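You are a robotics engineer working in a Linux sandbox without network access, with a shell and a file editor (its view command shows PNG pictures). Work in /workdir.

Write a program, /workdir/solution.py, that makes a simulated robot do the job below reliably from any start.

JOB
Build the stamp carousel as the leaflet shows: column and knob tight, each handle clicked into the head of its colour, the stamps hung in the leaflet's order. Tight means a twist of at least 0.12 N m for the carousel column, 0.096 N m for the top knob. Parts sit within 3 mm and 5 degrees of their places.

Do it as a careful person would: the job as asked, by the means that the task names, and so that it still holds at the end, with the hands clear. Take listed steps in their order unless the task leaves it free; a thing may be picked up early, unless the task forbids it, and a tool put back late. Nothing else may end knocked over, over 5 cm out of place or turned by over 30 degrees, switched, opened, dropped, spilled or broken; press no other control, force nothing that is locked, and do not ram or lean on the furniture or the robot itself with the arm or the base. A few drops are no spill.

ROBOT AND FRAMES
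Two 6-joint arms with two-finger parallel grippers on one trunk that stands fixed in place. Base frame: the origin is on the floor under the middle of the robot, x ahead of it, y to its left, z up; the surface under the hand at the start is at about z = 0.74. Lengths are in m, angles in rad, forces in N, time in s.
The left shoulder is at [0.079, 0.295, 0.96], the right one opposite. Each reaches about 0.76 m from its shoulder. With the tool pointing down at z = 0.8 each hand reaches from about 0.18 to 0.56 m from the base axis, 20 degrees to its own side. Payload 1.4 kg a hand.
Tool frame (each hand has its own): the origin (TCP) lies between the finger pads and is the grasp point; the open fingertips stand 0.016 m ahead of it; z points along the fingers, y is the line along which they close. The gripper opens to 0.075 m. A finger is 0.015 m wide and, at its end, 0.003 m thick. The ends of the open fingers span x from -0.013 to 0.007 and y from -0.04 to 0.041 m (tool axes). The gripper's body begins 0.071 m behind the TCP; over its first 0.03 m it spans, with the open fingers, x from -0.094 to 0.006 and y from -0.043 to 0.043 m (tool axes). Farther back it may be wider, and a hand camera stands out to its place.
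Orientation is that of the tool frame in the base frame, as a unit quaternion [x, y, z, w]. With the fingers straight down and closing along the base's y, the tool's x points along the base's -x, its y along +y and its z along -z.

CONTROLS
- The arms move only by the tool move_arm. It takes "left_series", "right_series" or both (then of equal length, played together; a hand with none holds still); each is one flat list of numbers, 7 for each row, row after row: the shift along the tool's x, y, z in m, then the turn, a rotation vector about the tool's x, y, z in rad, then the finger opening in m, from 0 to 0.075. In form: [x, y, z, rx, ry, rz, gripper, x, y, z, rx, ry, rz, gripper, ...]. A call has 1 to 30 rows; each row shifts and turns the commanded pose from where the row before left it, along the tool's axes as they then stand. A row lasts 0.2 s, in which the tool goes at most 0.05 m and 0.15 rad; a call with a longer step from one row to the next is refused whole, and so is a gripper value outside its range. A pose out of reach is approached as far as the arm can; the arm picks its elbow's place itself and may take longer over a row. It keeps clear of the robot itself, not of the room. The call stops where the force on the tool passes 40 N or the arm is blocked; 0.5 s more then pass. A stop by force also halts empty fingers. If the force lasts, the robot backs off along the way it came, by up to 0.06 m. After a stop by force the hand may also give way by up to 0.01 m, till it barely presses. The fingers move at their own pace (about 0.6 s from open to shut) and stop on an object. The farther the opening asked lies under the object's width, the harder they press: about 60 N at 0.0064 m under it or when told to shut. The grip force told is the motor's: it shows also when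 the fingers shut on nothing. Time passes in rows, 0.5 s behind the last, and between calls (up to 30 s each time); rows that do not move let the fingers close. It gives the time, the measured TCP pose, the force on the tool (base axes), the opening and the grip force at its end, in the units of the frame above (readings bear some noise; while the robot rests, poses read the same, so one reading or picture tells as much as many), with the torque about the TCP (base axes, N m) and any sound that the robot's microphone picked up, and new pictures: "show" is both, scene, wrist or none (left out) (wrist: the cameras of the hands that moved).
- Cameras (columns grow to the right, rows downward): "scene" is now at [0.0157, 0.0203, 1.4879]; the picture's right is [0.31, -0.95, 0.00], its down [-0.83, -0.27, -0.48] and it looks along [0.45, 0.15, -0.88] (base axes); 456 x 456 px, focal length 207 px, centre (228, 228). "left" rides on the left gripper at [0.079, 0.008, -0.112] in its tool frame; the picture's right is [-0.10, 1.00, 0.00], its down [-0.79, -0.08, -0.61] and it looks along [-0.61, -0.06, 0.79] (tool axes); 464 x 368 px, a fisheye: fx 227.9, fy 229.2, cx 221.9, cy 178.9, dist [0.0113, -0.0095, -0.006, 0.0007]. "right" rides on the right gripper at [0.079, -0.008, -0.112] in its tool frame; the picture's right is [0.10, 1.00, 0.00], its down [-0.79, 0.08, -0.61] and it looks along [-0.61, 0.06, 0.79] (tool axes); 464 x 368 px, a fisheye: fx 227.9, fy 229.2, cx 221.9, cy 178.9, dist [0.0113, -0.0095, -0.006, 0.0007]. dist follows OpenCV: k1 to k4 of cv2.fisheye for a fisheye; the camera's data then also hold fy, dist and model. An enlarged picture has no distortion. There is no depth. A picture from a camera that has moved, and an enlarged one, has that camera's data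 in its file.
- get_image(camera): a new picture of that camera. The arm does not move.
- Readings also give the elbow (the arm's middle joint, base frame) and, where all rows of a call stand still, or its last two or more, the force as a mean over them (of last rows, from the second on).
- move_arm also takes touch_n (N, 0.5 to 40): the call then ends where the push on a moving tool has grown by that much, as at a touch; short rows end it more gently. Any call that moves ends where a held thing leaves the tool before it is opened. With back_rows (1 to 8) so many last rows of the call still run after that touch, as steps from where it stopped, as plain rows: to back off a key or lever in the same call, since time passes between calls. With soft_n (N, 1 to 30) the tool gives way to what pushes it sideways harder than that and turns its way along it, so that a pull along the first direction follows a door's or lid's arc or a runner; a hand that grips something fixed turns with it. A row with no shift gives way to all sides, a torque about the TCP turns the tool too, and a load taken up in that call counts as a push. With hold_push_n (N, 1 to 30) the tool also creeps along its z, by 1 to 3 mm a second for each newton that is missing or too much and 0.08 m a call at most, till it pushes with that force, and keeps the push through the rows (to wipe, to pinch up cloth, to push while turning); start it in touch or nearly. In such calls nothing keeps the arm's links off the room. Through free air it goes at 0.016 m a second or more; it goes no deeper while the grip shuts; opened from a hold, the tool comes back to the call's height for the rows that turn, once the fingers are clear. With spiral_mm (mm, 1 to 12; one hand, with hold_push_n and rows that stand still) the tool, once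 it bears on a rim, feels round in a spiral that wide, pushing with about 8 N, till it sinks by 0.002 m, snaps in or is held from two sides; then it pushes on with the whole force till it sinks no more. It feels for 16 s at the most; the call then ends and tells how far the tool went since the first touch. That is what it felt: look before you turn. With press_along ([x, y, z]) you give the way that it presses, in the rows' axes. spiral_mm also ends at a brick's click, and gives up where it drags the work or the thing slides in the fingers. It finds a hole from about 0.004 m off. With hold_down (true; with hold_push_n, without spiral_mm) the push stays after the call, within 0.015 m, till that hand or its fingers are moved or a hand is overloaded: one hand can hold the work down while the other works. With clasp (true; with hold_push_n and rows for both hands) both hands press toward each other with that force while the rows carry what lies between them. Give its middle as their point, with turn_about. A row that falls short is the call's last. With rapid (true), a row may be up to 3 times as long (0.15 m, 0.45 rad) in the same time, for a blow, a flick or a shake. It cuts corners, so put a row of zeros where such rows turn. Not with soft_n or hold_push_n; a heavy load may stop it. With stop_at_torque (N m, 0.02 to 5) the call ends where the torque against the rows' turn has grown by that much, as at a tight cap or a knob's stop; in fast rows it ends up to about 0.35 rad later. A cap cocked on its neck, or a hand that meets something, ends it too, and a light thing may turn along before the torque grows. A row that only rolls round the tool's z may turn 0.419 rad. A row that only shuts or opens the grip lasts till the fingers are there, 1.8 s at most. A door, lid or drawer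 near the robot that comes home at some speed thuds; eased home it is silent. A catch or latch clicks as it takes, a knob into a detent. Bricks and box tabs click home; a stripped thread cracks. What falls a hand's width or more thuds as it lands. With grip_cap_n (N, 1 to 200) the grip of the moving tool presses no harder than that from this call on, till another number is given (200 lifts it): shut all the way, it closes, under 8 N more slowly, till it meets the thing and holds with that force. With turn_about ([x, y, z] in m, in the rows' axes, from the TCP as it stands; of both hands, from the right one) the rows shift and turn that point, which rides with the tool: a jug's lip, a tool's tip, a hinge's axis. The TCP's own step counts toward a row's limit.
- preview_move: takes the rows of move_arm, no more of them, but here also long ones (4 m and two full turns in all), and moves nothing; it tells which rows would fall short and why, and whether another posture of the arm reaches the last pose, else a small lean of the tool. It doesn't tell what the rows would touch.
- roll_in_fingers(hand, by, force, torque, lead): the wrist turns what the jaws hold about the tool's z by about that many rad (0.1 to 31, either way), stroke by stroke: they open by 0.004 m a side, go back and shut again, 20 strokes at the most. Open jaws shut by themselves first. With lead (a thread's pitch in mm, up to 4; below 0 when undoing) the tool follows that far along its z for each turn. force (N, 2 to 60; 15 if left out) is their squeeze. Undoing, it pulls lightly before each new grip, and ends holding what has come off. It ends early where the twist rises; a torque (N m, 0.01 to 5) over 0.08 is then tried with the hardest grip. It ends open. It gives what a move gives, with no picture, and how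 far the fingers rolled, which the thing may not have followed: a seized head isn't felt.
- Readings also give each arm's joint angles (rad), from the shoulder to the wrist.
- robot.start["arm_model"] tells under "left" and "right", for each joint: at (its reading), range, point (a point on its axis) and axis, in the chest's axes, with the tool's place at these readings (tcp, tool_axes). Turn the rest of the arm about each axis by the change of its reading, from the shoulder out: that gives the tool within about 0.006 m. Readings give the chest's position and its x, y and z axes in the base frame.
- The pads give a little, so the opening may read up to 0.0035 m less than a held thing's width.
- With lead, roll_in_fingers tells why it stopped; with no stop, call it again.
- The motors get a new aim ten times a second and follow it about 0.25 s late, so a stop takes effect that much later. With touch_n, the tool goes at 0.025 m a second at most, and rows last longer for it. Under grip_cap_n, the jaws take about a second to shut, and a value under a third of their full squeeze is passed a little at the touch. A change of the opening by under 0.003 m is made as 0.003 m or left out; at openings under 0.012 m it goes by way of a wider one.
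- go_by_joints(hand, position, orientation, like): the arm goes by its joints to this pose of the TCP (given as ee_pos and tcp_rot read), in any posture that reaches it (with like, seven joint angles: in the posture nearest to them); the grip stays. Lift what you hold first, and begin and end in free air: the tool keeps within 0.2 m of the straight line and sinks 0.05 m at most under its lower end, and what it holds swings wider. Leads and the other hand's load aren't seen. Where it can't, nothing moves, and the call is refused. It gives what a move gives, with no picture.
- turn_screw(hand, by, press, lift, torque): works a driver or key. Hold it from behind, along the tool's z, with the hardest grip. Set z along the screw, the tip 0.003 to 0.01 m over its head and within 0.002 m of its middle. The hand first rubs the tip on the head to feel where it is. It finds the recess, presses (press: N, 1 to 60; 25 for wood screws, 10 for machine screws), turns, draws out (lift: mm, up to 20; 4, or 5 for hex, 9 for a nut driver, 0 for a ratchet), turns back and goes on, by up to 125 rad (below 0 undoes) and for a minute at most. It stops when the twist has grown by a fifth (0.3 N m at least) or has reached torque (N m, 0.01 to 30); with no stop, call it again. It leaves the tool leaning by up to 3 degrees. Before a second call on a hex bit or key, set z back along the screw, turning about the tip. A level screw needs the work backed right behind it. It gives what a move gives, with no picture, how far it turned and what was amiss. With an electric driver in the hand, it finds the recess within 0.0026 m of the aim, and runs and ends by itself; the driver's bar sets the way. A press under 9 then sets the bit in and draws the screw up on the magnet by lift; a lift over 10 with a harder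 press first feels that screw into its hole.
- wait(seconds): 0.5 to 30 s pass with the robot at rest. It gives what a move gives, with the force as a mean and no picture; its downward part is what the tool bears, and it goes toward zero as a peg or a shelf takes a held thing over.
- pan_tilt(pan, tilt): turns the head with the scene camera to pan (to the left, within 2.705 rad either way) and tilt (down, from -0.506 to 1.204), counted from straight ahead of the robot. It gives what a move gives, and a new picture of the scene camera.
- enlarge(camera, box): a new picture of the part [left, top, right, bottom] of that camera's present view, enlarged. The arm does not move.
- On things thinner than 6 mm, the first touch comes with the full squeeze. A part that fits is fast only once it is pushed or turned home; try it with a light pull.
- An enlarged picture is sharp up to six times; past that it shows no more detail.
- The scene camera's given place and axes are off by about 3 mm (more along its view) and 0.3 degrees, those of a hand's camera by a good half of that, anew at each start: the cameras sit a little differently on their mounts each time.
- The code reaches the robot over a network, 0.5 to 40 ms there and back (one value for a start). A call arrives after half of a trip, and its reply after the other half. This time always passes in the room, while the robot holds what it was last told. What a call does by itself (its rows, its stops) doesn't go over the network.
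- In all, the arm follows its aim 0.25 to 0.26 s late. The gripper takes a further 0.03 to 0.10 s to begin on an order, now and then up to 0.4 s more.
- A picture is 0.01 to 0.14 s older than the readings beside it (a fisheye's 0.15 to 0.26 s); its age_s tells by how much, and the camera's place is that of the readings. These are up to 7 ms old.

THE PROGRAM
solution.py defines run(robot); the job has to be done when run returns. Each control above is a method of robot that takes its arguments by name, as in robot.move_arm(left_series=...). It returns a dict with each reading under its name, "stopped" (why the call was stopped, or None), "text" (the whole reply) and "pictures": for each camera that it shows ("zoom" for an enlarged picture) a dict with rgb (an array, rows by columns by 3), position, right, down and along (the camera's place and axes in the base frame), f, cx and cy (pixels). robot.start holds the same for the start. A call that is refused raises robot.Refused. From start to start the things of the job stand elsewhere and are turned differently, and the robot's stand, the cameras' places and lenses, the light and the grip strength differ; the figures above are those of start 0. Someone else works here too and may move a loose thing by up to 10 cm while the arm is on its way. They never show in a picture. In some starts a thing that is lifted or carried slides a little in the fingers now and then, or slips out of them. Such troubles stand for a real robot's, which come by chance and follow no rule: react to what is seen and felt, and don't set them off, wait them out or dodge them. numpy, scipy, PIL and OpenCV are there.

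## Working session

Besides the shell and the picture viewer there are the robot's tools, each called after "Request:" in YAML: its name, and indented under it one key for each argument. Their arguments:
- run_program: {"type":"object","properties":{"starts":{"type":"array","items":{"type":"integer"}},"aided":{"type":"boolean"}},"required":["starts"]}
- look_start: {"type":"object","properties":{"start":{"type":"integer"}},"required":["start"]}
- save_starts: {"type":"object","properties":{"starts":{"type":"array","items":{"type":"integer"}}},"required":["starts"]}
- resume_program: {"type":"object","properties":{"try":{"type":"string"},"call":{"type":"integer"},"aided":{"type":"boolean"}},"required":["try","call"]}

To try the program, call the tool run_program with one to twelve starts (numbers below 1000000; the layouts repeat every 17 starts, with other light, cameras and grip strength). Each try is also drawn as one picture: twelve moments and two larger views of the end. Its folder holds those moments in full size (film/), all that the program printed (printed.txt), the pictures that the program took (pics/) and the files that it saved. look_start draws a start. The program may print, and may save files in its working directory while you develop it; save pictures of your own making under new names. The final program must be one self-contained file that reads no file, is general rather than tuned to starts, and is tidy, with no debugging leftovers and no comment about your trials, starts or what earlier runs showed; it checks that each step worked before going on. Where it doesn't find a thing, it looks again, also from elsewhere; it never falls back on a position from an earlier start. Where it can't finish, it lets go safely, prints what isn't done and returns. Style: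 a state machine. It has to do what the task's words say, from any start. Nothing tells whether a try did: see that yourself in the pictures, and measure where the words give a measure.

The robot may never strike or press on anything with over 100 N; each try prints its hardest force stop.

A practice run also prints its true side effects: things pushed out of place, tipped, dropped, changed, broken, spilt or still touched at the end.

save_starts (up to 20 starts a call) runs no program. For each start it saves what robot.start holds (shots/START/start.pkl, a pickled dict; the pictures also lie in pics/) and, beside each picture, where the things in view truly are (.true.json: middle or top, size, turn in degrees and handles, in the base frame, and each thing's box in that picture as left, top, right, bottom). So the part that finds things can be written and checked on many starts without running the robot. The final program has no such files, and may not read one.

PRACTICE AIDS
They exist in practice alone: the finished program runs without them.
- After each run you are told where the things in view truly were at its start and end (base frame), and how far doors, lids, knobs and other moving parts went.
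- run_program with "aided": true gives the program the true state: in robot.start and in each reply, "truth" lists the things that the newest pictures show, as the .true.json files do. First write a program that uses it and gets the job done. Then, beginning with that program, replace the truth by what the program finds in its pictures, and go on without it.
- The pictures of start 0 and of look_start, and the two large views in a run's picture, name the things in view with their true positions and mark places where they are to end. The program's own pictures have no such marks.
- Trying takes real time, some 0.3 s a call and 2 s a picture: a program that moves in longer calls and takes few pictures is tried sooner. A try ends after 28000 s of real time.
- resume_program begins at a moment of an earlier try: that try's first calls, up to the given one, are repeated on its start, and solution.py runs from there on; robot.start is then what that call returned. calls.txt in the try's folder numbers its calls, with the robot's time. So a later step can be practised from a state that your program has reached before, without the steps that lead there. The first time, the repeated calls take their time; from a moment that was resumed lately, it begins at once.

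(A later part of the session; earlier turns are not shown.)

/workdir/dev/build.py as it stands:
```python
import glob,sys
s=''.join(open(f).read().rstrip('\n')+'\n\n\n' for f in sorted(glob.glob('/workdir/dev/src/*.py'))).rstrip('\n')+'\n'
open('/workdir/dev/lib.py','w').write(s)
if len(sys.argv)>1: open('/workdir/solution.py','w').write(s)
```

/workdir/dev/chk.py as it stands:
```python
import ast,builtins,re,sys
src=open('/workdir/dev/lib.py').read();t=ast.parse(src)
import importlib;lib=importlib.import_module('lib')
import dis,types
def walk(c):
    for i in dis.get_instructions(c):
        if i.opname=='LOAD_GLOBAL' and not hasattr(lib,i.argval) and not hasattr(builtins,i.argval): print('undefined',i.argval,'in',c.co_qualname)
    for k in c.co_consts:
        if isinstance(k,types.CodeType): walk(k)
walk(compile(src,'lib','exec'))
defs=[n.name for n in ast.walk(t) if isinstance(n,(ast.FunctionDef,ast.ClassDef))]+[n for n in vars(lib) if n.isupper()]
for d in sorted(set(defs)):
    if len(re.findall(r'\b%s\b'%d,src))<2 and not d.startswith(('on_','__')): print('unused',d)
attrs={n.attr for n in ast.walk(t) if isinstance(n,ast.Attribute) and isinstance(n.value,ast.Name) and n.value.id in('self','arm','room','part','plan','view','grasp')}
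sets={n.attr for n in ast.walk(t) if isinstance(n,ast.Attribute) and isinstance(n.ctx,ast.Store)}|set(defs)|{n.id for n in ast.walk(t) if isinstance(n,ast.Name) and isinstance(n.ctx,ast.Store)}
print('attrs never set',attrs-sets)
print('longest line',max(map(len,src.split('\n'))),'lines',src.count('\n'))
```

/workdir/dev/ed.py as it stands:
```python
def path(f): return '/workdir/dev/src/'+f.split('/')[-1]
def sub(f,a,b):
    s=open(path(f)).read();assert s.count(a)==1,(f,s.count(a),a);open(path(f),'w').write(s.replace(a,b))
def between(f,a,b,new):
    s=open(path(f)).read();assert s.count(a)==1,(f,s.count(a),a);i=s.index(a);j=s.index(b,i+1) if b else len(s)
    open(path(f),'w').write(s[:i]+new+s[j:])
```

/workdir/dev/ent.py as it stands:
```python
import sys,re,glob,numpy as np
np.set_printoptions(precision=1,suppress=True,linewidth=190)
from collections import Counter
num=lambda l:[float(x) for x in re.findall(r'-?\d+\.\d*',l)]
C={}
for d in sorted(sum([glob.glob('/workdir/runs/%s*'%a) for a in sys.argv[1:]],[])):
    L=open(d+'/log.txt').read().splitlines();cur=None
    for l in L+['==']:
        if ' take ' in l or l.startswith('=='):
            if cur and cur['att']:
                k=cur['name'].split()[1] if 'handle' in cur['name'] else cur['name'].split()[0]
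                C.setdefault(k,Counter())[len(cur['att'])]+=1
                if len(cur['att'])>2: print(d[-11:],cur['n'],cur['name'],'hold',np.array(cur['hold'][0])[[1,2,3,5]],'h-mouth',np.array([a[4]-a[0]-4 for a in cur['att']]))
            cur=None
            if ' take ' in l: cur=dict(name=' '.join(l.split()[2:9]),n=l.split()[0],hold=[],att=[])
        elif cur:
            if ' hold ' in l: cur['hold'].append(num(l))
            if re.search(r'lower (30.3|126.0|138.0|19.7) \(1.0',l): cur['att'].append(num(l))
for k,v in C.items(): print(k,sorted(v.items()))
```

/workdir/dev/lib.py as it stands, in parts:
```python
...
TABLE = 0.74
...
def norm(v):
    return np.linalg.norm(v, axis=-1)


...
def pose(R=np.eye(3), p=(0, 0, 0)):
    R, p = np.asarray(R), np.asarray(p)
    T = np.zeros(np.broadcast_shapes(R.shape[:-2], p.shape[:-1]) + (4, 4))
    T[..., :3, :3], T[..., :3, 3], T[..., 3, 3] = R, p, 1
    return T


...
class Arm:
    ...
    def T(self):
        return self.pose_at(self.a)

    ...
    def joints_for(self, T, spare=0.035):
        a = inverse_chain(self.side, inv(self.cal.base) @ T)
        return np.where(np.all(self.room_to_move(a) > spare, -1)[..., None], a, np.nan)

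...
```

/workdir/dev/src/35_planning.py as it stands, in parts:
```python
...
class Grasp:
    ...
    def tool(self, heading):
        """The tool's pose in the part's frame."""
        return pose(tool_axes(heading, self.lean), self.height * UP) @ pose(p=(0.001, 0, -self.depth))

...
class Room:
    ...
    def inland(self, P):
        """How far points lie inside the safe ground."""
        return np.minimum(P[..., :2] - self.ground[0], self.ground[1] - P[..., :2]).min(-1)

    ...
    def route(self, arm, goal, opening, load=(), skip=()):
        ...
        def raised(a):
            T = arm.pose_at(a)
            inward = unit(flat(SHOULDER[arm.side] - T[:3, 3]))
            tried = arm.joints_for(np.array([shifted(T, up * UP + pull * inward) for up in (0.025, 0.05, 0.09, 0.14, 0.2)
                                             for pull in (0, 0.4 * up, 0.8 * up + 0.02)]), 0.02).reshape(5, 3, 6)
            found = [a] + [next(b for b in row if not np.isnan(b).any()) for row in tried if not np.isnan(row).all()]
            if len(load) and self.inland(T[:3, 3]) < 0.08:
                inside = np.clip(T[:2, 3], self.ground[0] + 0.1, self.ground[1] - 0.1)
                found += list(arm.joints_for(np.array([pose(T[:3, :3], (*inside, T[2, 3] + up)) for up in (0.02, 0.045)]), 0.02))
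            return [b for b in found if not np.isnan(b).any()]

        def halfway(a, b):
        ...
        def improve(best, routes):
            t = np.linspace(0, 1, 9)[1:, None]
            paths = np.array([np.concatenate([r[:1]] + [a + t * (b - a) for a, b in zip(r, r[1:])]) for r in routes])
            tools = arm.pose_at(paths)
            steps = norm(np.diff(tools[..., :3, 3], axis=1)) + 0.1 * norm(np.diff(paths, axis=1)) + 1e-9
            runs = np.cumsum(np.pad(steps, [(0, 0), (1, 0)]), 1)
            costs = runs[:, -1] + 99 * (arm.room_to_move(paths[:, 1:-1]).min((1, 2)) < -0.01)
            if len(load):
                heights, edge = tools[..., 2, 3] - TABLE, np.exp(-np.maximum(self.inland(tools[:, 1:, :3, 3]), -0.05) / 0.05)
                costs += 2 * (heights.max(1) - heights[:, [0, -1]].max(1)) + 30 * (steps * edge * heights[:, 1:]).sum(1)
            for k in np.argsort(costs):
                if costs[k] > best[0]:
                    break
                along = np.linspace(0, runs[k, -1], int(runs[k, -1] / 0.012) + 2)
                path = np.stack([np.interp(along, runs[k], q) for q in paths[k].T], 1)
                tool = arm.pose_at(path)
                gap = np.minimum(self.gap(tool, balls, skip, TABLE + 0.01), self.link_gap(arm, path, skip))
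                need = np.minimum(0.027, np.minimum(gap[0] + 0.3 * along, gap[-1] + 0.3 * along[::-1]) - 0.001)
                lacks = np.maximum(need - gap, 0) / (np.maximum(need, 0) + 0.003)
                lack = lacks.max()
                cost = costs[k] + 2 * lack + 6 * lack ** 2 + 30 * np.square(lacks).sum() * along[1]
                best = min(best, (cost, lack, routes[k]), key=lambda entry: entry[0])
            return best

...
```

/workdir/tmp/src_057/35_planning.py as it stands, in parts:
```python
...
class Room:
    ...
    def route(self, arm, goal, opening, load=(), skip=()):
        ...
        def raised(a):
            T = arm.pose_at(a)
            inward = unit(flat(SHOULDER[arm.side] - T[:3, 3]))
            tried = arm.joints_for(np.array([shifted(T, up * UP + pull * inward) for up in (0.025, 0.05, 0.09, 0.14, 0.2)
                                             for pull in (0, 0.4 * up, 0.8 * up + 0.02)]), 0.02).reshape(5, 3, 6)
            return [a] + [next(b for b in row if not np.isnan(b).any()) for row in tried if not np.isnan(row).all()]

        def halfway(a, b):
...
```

```bash
cd /workdir/dev; python3 - <<'EOF'
from ed import *
sub('35_planning.py',"""            found = [a] + [next(b for b in row if not np.isnan(b).any()) for row in tried if not np.isnan(row).all()]
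            if len(load) and self.inland(T[:3, 3]) < 0.08:
                inside = np.clip(T[:2, 3], self.ground[0] + 0.1, self.ground[1] - 0.1)
                found += list(arm.joints_for(np.array([pose(T[:3, :3], (*inside, T[2, 3] + up)) for up in (0.02, 0.045)]), 0.02))
            return [b for b in found if not np.isnan(b).any()]
""","""            return [a] + [next(b for b in row if not np.isnan(b).any()) for row in tried if not np.isnan(row).all()]
""")
sub('35_planning.py',"""                heights, edge = tools[..., 2, 3] - TABLE, np.exp(-np.maximum(self.inland(tools[:, 1:, :3, 3]), -0.05) / 0.05)
                costs += 2 * (heights.max(1) - heights[:, [0, -1]].max(1)) + 30 * (steps * edge * heights[:, 1:]).sum(1)
""","""                costs += 2 * (tools[..., 2, 3].max(1) - tools[:, [0, -1], 2, 3].max(1))
""")
sub('35_planning.py',"""                best = min(best, (cost, lack""","""                if len(load):
                    cost += 5 * np.maximum(0.02 - self.inland(tool[:, :3, 3]), 0).sum() * along[1] / 0.03
                best = min(best, (cost, lack""")
EOF
python3 build.py; python3 chk.py; cd ../runs; python3 ../dev/ent.py 058 | tail -22; grep -v locate 058_start67/log.txt | sed -n '/== \[7[0-3][0-9]\] JOIN/,/== \[8[3-9][0-9]\]/p' | cut -c1-150 | head -70
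```

```text
attrs never set set()
longest line 146 lines 2246
058_start57 [929] blue handle right grip 0 lean 50 hold [ 0.5  0.1 -1.8 -2.9] h-mouth [ 1.3  1.4  2.8 -7.3]
058_start60 [553] orange handle right grip 0 lean 60 hold [-0.5  0.6 -0.   0.7] h-mouth [-0.2 -0.3 -8.2]
058_start61 [489] red handle left grip 0 lean 55 hold [-0.4 -0.1  0.  -1.1] h-mouth [-0.7 -0.9 -7.7]
058_start65 [555] orange handle right grip 1 lean 60 hold [   2.2    0.4   -5.6 -295.7] h-mouth [ 2.3  0.1  2.8 -1.2  1.2 -7.7]
058_start65 [684] yellow handle right grip 0 lean 50 hold [-0.9  0.2 -1.3  6. ] h-mouth [ 0.3 -0.1 -7.3]
058_start67 [126] column left grip 0 lean 0 merit hold [ 0.1  0.2  0.  -2.9] h-mouth [-0.5 -0.  -4.1]
058_start67 [728] yellow handle left grip 0 lean 60 hold [-0.4 -0.  -0.   1. ] h-mouth [-0.2 -0.1  0.  -0.1 -0.4 -0.4 -0.4 -0.3]
058_start67 [1039] blue handle left grip 0 lean 53 hold [ 0.7  0.4  0.  -0.1] h-mouth [-0.3 -0.3  0.  -3.1]
058_start68 [106] column left grip 0 lean 0 merit hold [-0.   0.3 -1.3  1.6] h-mouth [ 1.   0.1  0.3 -5.3]
058_start70 [570] red handle right grip 0 lean 60 hold [ 0.7  0.1  0.  -0.6] h-mouth [ 1.   0.3 -8.3]
058_start71 [349] knob left grip 0 lean 0 merit hold [-0.4  0.7  0.  -0.3] h-mouth [ 2.2  0.1 -4.6]
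column [(1, 6), (2, 3), (3, 1), (4, 1)]
wheel [(1, 11)]
collar [(1, 7), (2, 4)]
knob [(1, 6), (2, 3), (3, 1)]
handle [(1, 36), (2, 13), (3, 4), (4, 2), (6, 1), (8, 1)]
== [703] JOIN ['yellow stamp']  robot 1385 s, real 1892 s
  [703] take yellow handle right grip 0 lean 100 merit -0.17 at [ 518.5 -246.3  753.6]
  [705] sight yellow handle 0.88 [-0.1  0.1  0.   6.1]
  [707] settle(1) [ 0.4  0.6  0.3  0.8 -0.3 -2.5]
  [709] settle(1) [-0.7  0.4  0.3  0.5 -1.2 10.1]
  [710] took: opening 25.2 (width 26.0)
  [711] put yellow handle at [374.1  62.1 753.6]
  [713] hold 0.90 [ 0.6  0.5 -0.   0.   0.   0.2]
  [718] sight yellow handle 0.89 [  1.3  -3.2   0.  -31.8]
== [718] LOOK ['yellow stamp']  robot 1426 s, real 1940 s
  [728] sight foot 0.88 [-0.  0. -0. -0.]
  [728] wheel tilt 63 stamps [0.3 0.7 0. ] [1.1 0.2 0. ]
== [728] JOIN ['yellow stamp']  robot 1433 s, real 1953 s
  [728] take yellow handle left grip 0 lean 60 merit -0.37 at [375.2  58.6 753.6]
  [730] sight yellow handle 0.98 [-0.  -0.1  0.  -2.1]
  [732] settle(1) [-0.3  0.3  0.8 -5.2  0.5  1.2]
  [734] settle(1) [-0.2  0.4  1.1 -0.3  0.3  0.1]
  [735] took: opening 25.2 (width 26.0)
  [740] hold 0.96 [-0.4 -0.  -0.   0.   1.  -0.1]
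  [740] sight yellow head 0.79 [ 0.2 -0.2  0.  -0. ]
  [741] lower 28.7 () -> [-1.1 -0.1 32.4] [ 9.  10.9] from [-3.4 -4.6 31.5] [14.6  1.6]
  [746] lower 19.7 (1.0,) -> [-2.7 -0.1 23.5] [12.4 10.7] from [ 1.5 -0.6 29. ] [17.7 30.9]
  [747] lower 28.7 () -> [-2.4  0.4 32.6] [12.4  7.2] from [-1.6 -2.2 23.5] [12.4 10.7]
  [751] lower 19.7 (1.0,) -> [-3.3 -2.2 23.6] [ 9.3 12.8] from [-0.2 -1.6 29.3] [18.9 20.2]
  [752] lower 28.7 () -> [-2.8 -0.6 32.4] [7.8 6.7] from [-0.3 -3.9 23.6] [ 9.3 12.8]
  [754] hold 0.97 [ 0.   0.1 -0.   0.   1.  -0.1]
  [754] sight yellow head 0.79 [ 0.2 -0.   0.  -0.1]
  [755] lower 28.7 () -> [-1.8 -0.6 31.4] [7.8 8.6] from [-1.4 -2.2 32.2] [9.2 6.9]
  [759] lower 19.7 (1.0,) -> [-3.8 -2.5 23.7] [ 9.  13.4] from [ 1.3 -1.  28.8] [14.8 24.2]
  [760] lower 28.7 () -> [-0.3 -0.9 34.8] [6.1 8.6] from [-0.3 -4.5 23.7] [ 9.  13.4]
  [762] lower 19.7 (1.0,) -> [-3.4  1.  23.6] [5.8 6.2] from [-2.2 -0.4 26.8] [16.  -1.4]
  [763] lower 28.7 () -> [-2.7  1.1 35.1] [4.4 8.3] from [-2.9 -2.  23.6] [5.8 6.2]
  [765] hold 0.97 [ 0.  -0.  -0.   0.   1.  -0.1]
  [765] sight yellow head 0.79 [-0. -0.  0. -0.]
  [766] lower 28.7 () -> [-2.2  1.5 31.4] [6.6 4.1] from [-2.5 -1.1 34.9] [5.3 6.9]
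  [773] lower 19.7 (1.0,) -> [-2.3 -0.5 23.3] [10.4 12.4] from [ 3.7 -2.2 28.2] [16.3 46.9]
  [774] lower 28.7 () -> [-2.7 -0.4 32. ] [10.6  9.4] from [-1.2 -2.1 23.3] [10.4 12.4]
  [783] lower 19.7 (1.0,) -> [-3.1 -1.3 23.3] [9.2 9.1] from [ 0.4 -0.9 27.6] [43.7 46.7]
  [784] lower 28.7 () -> [-2.5 -0.8 33.5] [7.8 8.8] from [-1.2 -3.1 23.3] [9.2 9.1]
  [786] hold 0.97 [-0.   0.  -0.   0.   1.  -0.1]
  [786] sight yellow head 0.80 [-0.1 -0.1  0.  -0. ]
  [787] lower 28.7 () -> [-0.2 -1.7 35.3] [ 1.3 17.3] from [-1.4 -2.2 33.3] [8.5 7.8]
  [790] lower 19.7 (1.0,) -> [-2.5 -0.8 23.3] [9.6 9.5] from [-0.4 -2.3 27.2] [14.3 17.8]
  [791] lower 28.7 () -> [-1.8 -1.9 35.8] [ 4.6 16.9] from [-1.2 -2.4 23.3] [9.6 9.5]
  [798] lower 19.7 (1.0,) -> [-2.8 -0.1 23.4] [10.9 10. ] from [ 5.  -1.7 28.2] [22.7 57.5]
!! [798] Setback: the yellow handle does not go onto the yellow head
== [798] RECOVER ['yellow stamp']  robot 1563 s, real 2124 s
  [799] put yellow handle at [388.2  76.2 753.6]
  [801] hold 0.85 [ 0.1 -0.3 -0.  -0.   0.1  0. ]
  [806] sight yellow handle 0.85 [ -2.2   2.9   0.  -16.9]
== [806] LOOK ['yellow stamp']  robot 1583 s, real 2151 s
  [817] sight foot 0.89 [-0.  0. -0.  0.]
  [817] wheel tilt 64 stamps [0.3 0.7 0.1] [1.1 0.1 0. ]
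== [817] JOIN ['yellow stamp']  robot 1592 s, real 2168 s
  [817] take yellow handle left grip 0 lean 60 merit -0.49 at [384.7  76.4 753.6]
  [820] sight yellow handle 0.92 [-0.   0.1  0.  -7.1]
  [825] settle(4) [ -0.5  -0.8  -0.4  -5.9  -7.3 -11.4]
  [829] settle(3) [-0.8 -0.3  0.5 -8.4 -1.8 -6.2]
  [830] took: opening 25.2 (width 26.0)
  [834] hold 0.96 [-0.  -0.1 -1.5  0.2 -5.5 -0.4]
  [834] sight yellow head 0.91 [-0.2 -0.1  0.  -0.5]
  [835] lower 28.7 () -> [-3.3  2.6 27.4] [11.5  0.1] from [-1.8 -4.3 32.5] [12.  11.5]
  [839] lower 19.7 (1.0,) -> [-4.6  2.1 16.7] [14.  -9.6] from [ 1.7 -0.2 27.1] [ 6.2 21.1]
  [840] lower 14.7 (1.0,) -> [-2.5  1.  15.4] [ 8.1 -1.5] from [-1.9 -4.7 16.7] [14.  -9.6]
== [843] LOOK ['yellow stamp']  robot 1644 s, real 2224 s
```

```bash
cd /workdir/runs; grep -v locate 058_start58/log.txt | grep -B7 -A14 "held off" | cut -c1-150; grep -v locate 058_start70/log.txt | grep -B7 -A14 "held off" | cut -c1-150; grep "^6[67][0-9] " 058_start58/moves.txt | tail -16
```

```text
  [665] sought green handle: (array([561. , 280.4, 753.6]), 'tilt 83', 'moved 0.0')
== [665] PRESS ['yellow stamp']  robot 1295 s, real 1788 s
  [665] take yellow handle left grip 0 lean 20 merit -1.22 at [609.9 147.2 806.7]
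  [667] sight yellow handle 0.89 [-0.9 -0.3  0.   0. ]
  [671] settle(3) [ 0.4 -0.   1.6 -7.2  1.3 -9.8]
  [679] settle(7) [-2.8  0.8 -6.6 -4.1 16.4  1.9]
  [679] took: opening 36.2 (width 26.0)
!! [679] Setback: the hand is held off the yellow handle
== [679] RECOVER ['yellow stamp']  robot 1322 s, real 1809 s
== [681] LOOK ['yellow stamp']  robot 1326 s, real 1812 s
  [691] sight foot 0.84 [-0.  0.  0. -0.]
  [691] wheel tilt 31 stamps [0.  0.2 0. ] [0.9 0.5 0. ]
  [691] sought green handle: (array([561. , 280.4, 753.6]), 'tilt 83', 'moved 0.0')
== [691] PRESS ['yellow stamp']  robot 1331 s, real 1822 s
  [691] take yellow handle left grip 0 lean 20 merit -1.53 at [609.  147.  806.7]
  [693] sight yellow handle 0.81 [-0.3 -0.1  0.   0. ]
  [697] settle(3) [-0.4 -0.1  0.  -4.3 -1.3  0.7]
  [703] settle(5) [ 0.1  0.3 -1.1 -7.5  3.5 -1.6]
  [704] took: opening 25.3 (width 26.0)
  [705] lower 13.7 (8,) -> [ 1.5 -1.  15.1] [-4.   5.3] from [ 0.8 -0.4 15.2] [-1.2  5.4]
  [706] heard: snap
  [706] lower 13.7 (14,) -> [ 2.1 -1.3 14.9] [-8.9  3.4] from [ 1.4 -1.1 15.1] [-4.   5.3]
  [1133] wheel tilt 39 stamps [ 1.9 -0.8  0. ] [ 1.1 -0.2  0. ] [ 1.4 -1.4  0.1] [ 1.5 -0.1  0. ]
== [1133] PRESS ['blue stamp']  robot 2094 s, real 2851 s
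  [1133] take blue handle left grip 0 lean 20 merit -1.53 at [ 399.2 -153.2  806.7]
  [1135] sight blue handle 0.85 [-0.2 -0.1  0.  -0. ]
  [1143] settle(7) [-2.3  2.1 -7.   7.2 -2.9  2.7]
  [1151] settle(7) [-4.8  3.6 -9.5 14.5  4.5  1.9]
  [1151] took: opening 36.4 (width 26.0)
!! [1151] Setback: the hand is held off the blue handle
== [1151] RECOVER ['blue stamp']  robot 2127 s, real 2876 s
== [1153] LOOK ['blue stamp']  robot 2131 s, real 2879 s
  [1163] sight foot 0.83 [-0.  0.  0. -0.]
  [1163] wheel tilt 39 stamps [ 1.8 -0.8  0. ] [ 1.1 -0.2  0. ] [ 1.4 -1.4  0.1] [ 1.5 -0.2  0. ]
== [1163] PRESS ['blue stamp']  robot 2138 s, real 2889 s
  [1163] take blue handle right grip 0 lean 10 merit -0.10 at [ 399.  -153.3  806.7]
  [1165] sight blue handle 0.77 [-0.1  0.5  0.  -0. ]
  [1167] settle(1) [ 0.3  0.4  0.6 -1.1 -5.1  1.6]
  [1170] settle(2) [-0.9 -0.2 -0.8 -3.2  0.3  2.9]
  [1171] took: opening 25.2 (width 26.0)
  [1172] lower 13.7 (8,) -> [ 0.1  0.6 14.9] [-1.9  0.4] from [-0.1  0.6 15.2] [-2.   5.4]
  [1173] heard: snap
  [1173] lower 13.7 (14,) -> [ 0.2  1.  14.2] [-2.1 -3.7] from [ 0.4  0.5 14.9] [-1.9  0.4]
== [1176] LOOK ['blue stamp']  robot 2163 s, real 2911 s
666 l 1302.8 rows 17 a [-0.26, 1.04, 0.82, 0.98, -0.03, -0.07] short [ -2.2 -12.1  -4.7   1.1   2.9  -4.3] pull [  0.9 -17.6  -3.2  -6.1   6.2  -2.3] 
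668 l 1305.8 rows 4 a [-0.26, 1.09, 0.8, 0.93, -0.03, -0.07] short [-2.4  4.6 -6.8  4.5  1.2  0.2] pull [ 0.8 -2.7 -5.4 -2.6  5.   1.7] 
669 l 1307.1 rows 1 a [-0.26, 1.09, 0.79, 0.94, -0.04, -0.08] short [-0.2 -3.3  7.6 -2.4  2.2  0.5] pull [ 2.4 -9.7  8.1 -9.1  5.7  1.9] 
670 l 1308.5 rows 1 a [-0.26, 1.08, 0.78, 0.94, -0.04, -0.08] short [ 0.   6.4 12.1 -2.6 -0.2 -2. ] pull [ 2.6 -0.8 12.4 -9.2  4.1 -0.3] 
671 l 1309.8 rows 1 a [-0.26, 1.09, 0.78, 0.95, -0.04, -0.08] short [-0.5  1.   3.8 -2.8  1.6  1.7] pull [  2.2  -5.8   4.5 -10.    5.5   2.9] 
672 l 1312.1 rows 6 a [-0.27, 1.15, 0.73, 0.93, -0.04, -0.08] short [-1.  -4.4 19.1 -8.9  4.9  3.6] pull [  1.8 -10.8  19.2 -15.4   8.    4.9] 
673 l 1313.5 rows 1 a [-0.27, 1.15, 0.72, 0.94, -0.04, -0.08] short [ 0.3  3.1 18.1 -8.1 -1.2 -3.7] pull [  2.8  -3.9  18.2 -14.5   3.   -1.9] 
674 l 1314.8 rows 1 a [-0.27, 1.15, 0.74, 0.92, -0.04, -0.08] short [-0.5 -2.8  5.4  1.1 -0.1  2.1] pull [ 2.2 -9.3  7.5 -5.6  3.8  3. ] 
675 l 1316.1 rows 1 a [-0.26, 1.15, 0.73, 0.94, -0.04, -0.08] short [ -1.6   2.9  12.2 -16.1   1.9   1.6] pull [  1.3  -4.1  15.1 -22.2   5.5   2.8] 
676 l 1317.5 rows 1 a [-0.27, 1.15, 0.73, 0.92, -0.04, -0.08] short [ 0.6 -0.1 13.9  2.6 -0.5 -0.4] pull [ 3.1 -6.8 16.7 -5.5  3.5  1.3] 
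677 l 1318.9 rows 1 a [-0.27, 1.15, 0.73, 0.93, -0.04, -0.08] short [-0.3  0.7 21.2 -8.9 -0.5 -1.2] pull [  2.4  -6.1  25.4 -16.2   3.5   0.6] 
678 l 1320.2 rows 1 a [-0.26, 1.16, 0.75, 0.92, -0.04, -0.08] short [-0.5 -5.  -4.3 -1.8  0.4  1.2] pull [  2.2 -11.3   2.3  -9.4   4.2   2.7] 
679 l 1321.7 rows 1 a [-0.26, 1.16, 0.75, 0.92, -0.04, -0.07] short [  0.2 -10.8  -2.5  -2.1  -0.2  -0.6] pull [  2.7 -16.6   3.2 -10.    3.7   1.2] 
```

```bash
cd /workdir/runs; awk '$1>=1133 && $1<=1153' 058_start70/moves.txt; cat > /workdir/dev/sett.py <<'EOF'
import re,sys,glob,numpy as np
for d in sorted(sum([glob.glob('/workdir/runs/%s_start*'%b) for b in sys.argv[1:]],[])):
    R=[(int(m[1]),int(m[2]),np.array(m[3].split(),float)) for m in re.finditer(r'\[(\d+)\] settle\((\d+)\) \[(.*)\]',open(d+'/log.txt').read())]
    print(d[-11:],len(R),'mean calls %.1f'%np.mean([r[1] for r in R]),[(r[0],r[2][:3].tolist()) for r in R if np.linalg.norm(r[2][:3])>2.6])
EOF
python3 /workdir/dev/sett.py 057 058
```

```text
1134 l 2103.4 rows 24 a [-0.94, 1.02, 0.8, 0.98, 0.02, 0.06] short [  8.9  19.  -33.1  21.   -4.3  -3.2] pull [  9.5  21.  -44.5  31.6   3.2   4.4] 
1136 l 2106.6 rows 5 a [-0.94, 1.08, 0.79, 0.93, 0.03, 0.06] short [  6.8  25.5 -51.7  33.3  -9.5  -4.1] pull [  8.   27.7 -62.1  43.1  -1.    3.4] 
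1137 l 2107.9 rows 1 a [-0.94, 1.08, 0.78, 0.93, 0.02, 0.06] short [  5.2  25.2 -46.1  29.8  -9.1  -3.7] pull [  6.7  27.8 -57.3  40.3  -0.7   3.8] 
1138 l 2109.2 rows 1 a [-0.94, 1.08, 0.77, 0.94, 0.02, 0.06] short [  4.8  19.8 -26.9  21.2  -8.3   3.6] pull [  7.7  24.2 -40.9  34.   -0.9   9.8] 
1139 l 2110.5 rows 1 a [-0.94, 1.08, 0.81, 0.92, 0.05, 0.06] short [  2.9   5.  -40.4  19.5 -13.9   2.2] pull [  7.3  11.3 -55.   33.6  -6.4   9. ] 
1140 l 2111.9 rows 1 a [-0.94, 1.08, 0.79, 0.93, 0.03, 0.06] short [  5.1  20.4 -47.9  28.9 -13.   -2.7] pull [  9.2  27.2 -61.9  42.3  -7.5   5.2] 
1141 l 2113.3 rows 1 a [-0.94, 1.09, 0.76, 0.95, 0.02, 0.06] short [  3.9   8.3 -21.3  10.7  -3.4   2.8] pull [  9.5  16.3 -38.1  26.7  -0.5   9.8] 
1142 l 2114.6 rows 1 a [-0.94, 1.09, 0.81, 0.93, 0.04, 0.07] short [  1.1   1.5 -52.7  22.1 -11.3  -3.1] pull [  8.    9.7 -67.4  37.1  -7.3   4.9] 
1143 l 2115.9 rows 1 a [-0.94, 1.09, 0.79, 0.93, 0.02, 0.06] short [  3.6   2.4 -31.7  20.8  -8.3  -4.4] pull [ 10.2  10.5 -47.8  36.1  -6.6   3. ] 
1144 l 2117.9 rows 4 a [-0.94, 1.15, 0.71, 0.94, 0.02, 0.06] short [  5.2   8.7 -20.8  11.4  -7.4   0.8] pull [  6.7  11.7 -33.7  23.3   0.6   7.8] 
1145 l 2119.3 rows 1 a [-0.94, 1.15, 0.76, 0.91, 0.02, 0.06] short [  5.   -0.3 -51.6  24.4  -7.5   0.5] pull [  6.5   3.  -62.4  35.1   0.6   7.6] 
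1146 l 2120.6 rows 1 a [-0.94, 1.15, 0.75, 0.91, 0.02, 0.06] short [  4.9   2.3 -36.4  23.8  -8.7  -0.3] pull [  7.8   5.6 -49.8  34.7  -1.2   6.8] 
1147 l 2121.9 rows 1 a [-0.94, 1.15, 0.76, 0.91, 0.05, 0.06] short [  2.7   3.8 -49.1  24.  -14.9  -0.6] pull [  7.1   7.  -63.1  36.2  -7.2   6.5] 
1148 l 2123.2 rows 1 a [-0.94, 1.15, 0.75, 0.91, 0.02, 0.06] short [  3.9   1.1 -26.4  18.3  -9.6   0.5] pull [  8.2   4.4 -42.8  32.6  -4.6   7.4] 
1149 l 2124.6 rows 1 a [-0.94, 1.15, 0.75, 0.91, 0.04, 0.07] short [  0.6  15.1 -56.1  34.1  -7.3  -1.9] pull [  6.4  17.9 -70.5  47.5  -3.5   5.3] 
1150 l 2125.9 rows 1 a [-0.94, 1.15, 0.75, 0.92, 0.04, 0.07] short [  0.9  13.2 -51.   29.9  -5.4  -0.2] pull [  6.6  17.6 -65.8  44.1  -3.4   6.4] 
1151 l 2127.2 rows 1 a [-0.94, 1.15, 0.75, 0.91, 0.02, 0.06] short [  5.   10.9 -56.8  31.3  -6.9  -4.9] pull [ 10.1  17.  -71.2  45.   -5.4   2.3] 
1153 l 2131.1 rows 9 a [-0.94, 1.01, 0.81, 0.97, 0.02, 0.06] short [  6.   20.8 -35.9  28.4  -4.9  -1.3] pull [  7.4  23.7 -47.8  39.1   2.7   5.9] 
057_start17 60 mean calls 1.2 []
057_start19 67 mean calls 1.9 [(61, [2.5, -0.8, -0.3])]
057_start24 12 mean calls 1.2 [(130, [3.2, 3.1, 5.2])]
057_start26 66 mean calls 1.8 [(906, [-0.7, -0.8, -2.5])]
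057_start27 64 mean calls 1.5 []
057_start28 56 mean calls 1.4 []
057_start29 72 mean calls 1.1 []
057_start30 64 mean calls 2.0 []
057_start31 64 mean calls 1.5 []
057_start32 60 mean calls 1.8 [(822, [0.6, -0.5, 3.0])]
057_start33 64 mean calls 1.6 []
057_start37 70 mean calls 1.4 []
058_start38 22 mean calls 1.2 []
058_start52 22 mean calls 1.4 []
058_start57 62 mean calls 1.8 [(908, [1.1, 1.1, 2.3])]
058_start58 64 mean calls 1.8 [(679, [-2.8, 0.8, -6.6])]
058_start60 62 mean calls 1.4 []
058_start61 40 mean calls 1.7 []
058_start65 60 mean calls 1.8 []
058_start66 66 mean calls 1.8 []
058_start67 68 mean calls 1.9 []
058_start68 60 mean calls 1.5 [(1005, [-0.2, 1.6, -2.5])]
058_start70 75 mean calls 2.6 [(1143, [-2.3, 2.1, -7.0]), (1151, [-4.8, 3.6, -9.5])]
058_start71 71 mean calls 1.6 [(824, [-1.1, 1.4, -2.6])]
```

```bash
cd /workdir; ls; cat dev/wrapper.txt; wc -l dev/src/*
```

```text
dev
mont.py
pics
runs
shots
solution.py
start0
tmp
import sys
sys.path.insert(0,'/workdir/dev')
from dbg import *
def run(robot):
    drive(robot, stop=lambda J: sum(J.setbacks.values())>=9)
   201 dev/src/10_geometry.py
   196 dev/src/15_shapes.py
   254 dev/src/20_vision.py
   194 dev/src/25_finding.py
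   236 dev/src/30_arm.py
   285 dev/src/35_planning.py
   176 dev/src/40_eyes.py
   322 dev/src/45_hands.py
   368 dev/src/50_job.py
  2232 total
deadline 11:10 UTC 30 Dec
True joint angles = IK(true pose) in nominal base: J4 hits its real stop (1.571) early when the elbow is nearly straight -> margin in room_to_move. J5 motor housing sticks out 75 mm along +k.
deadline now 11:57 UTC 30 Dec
```

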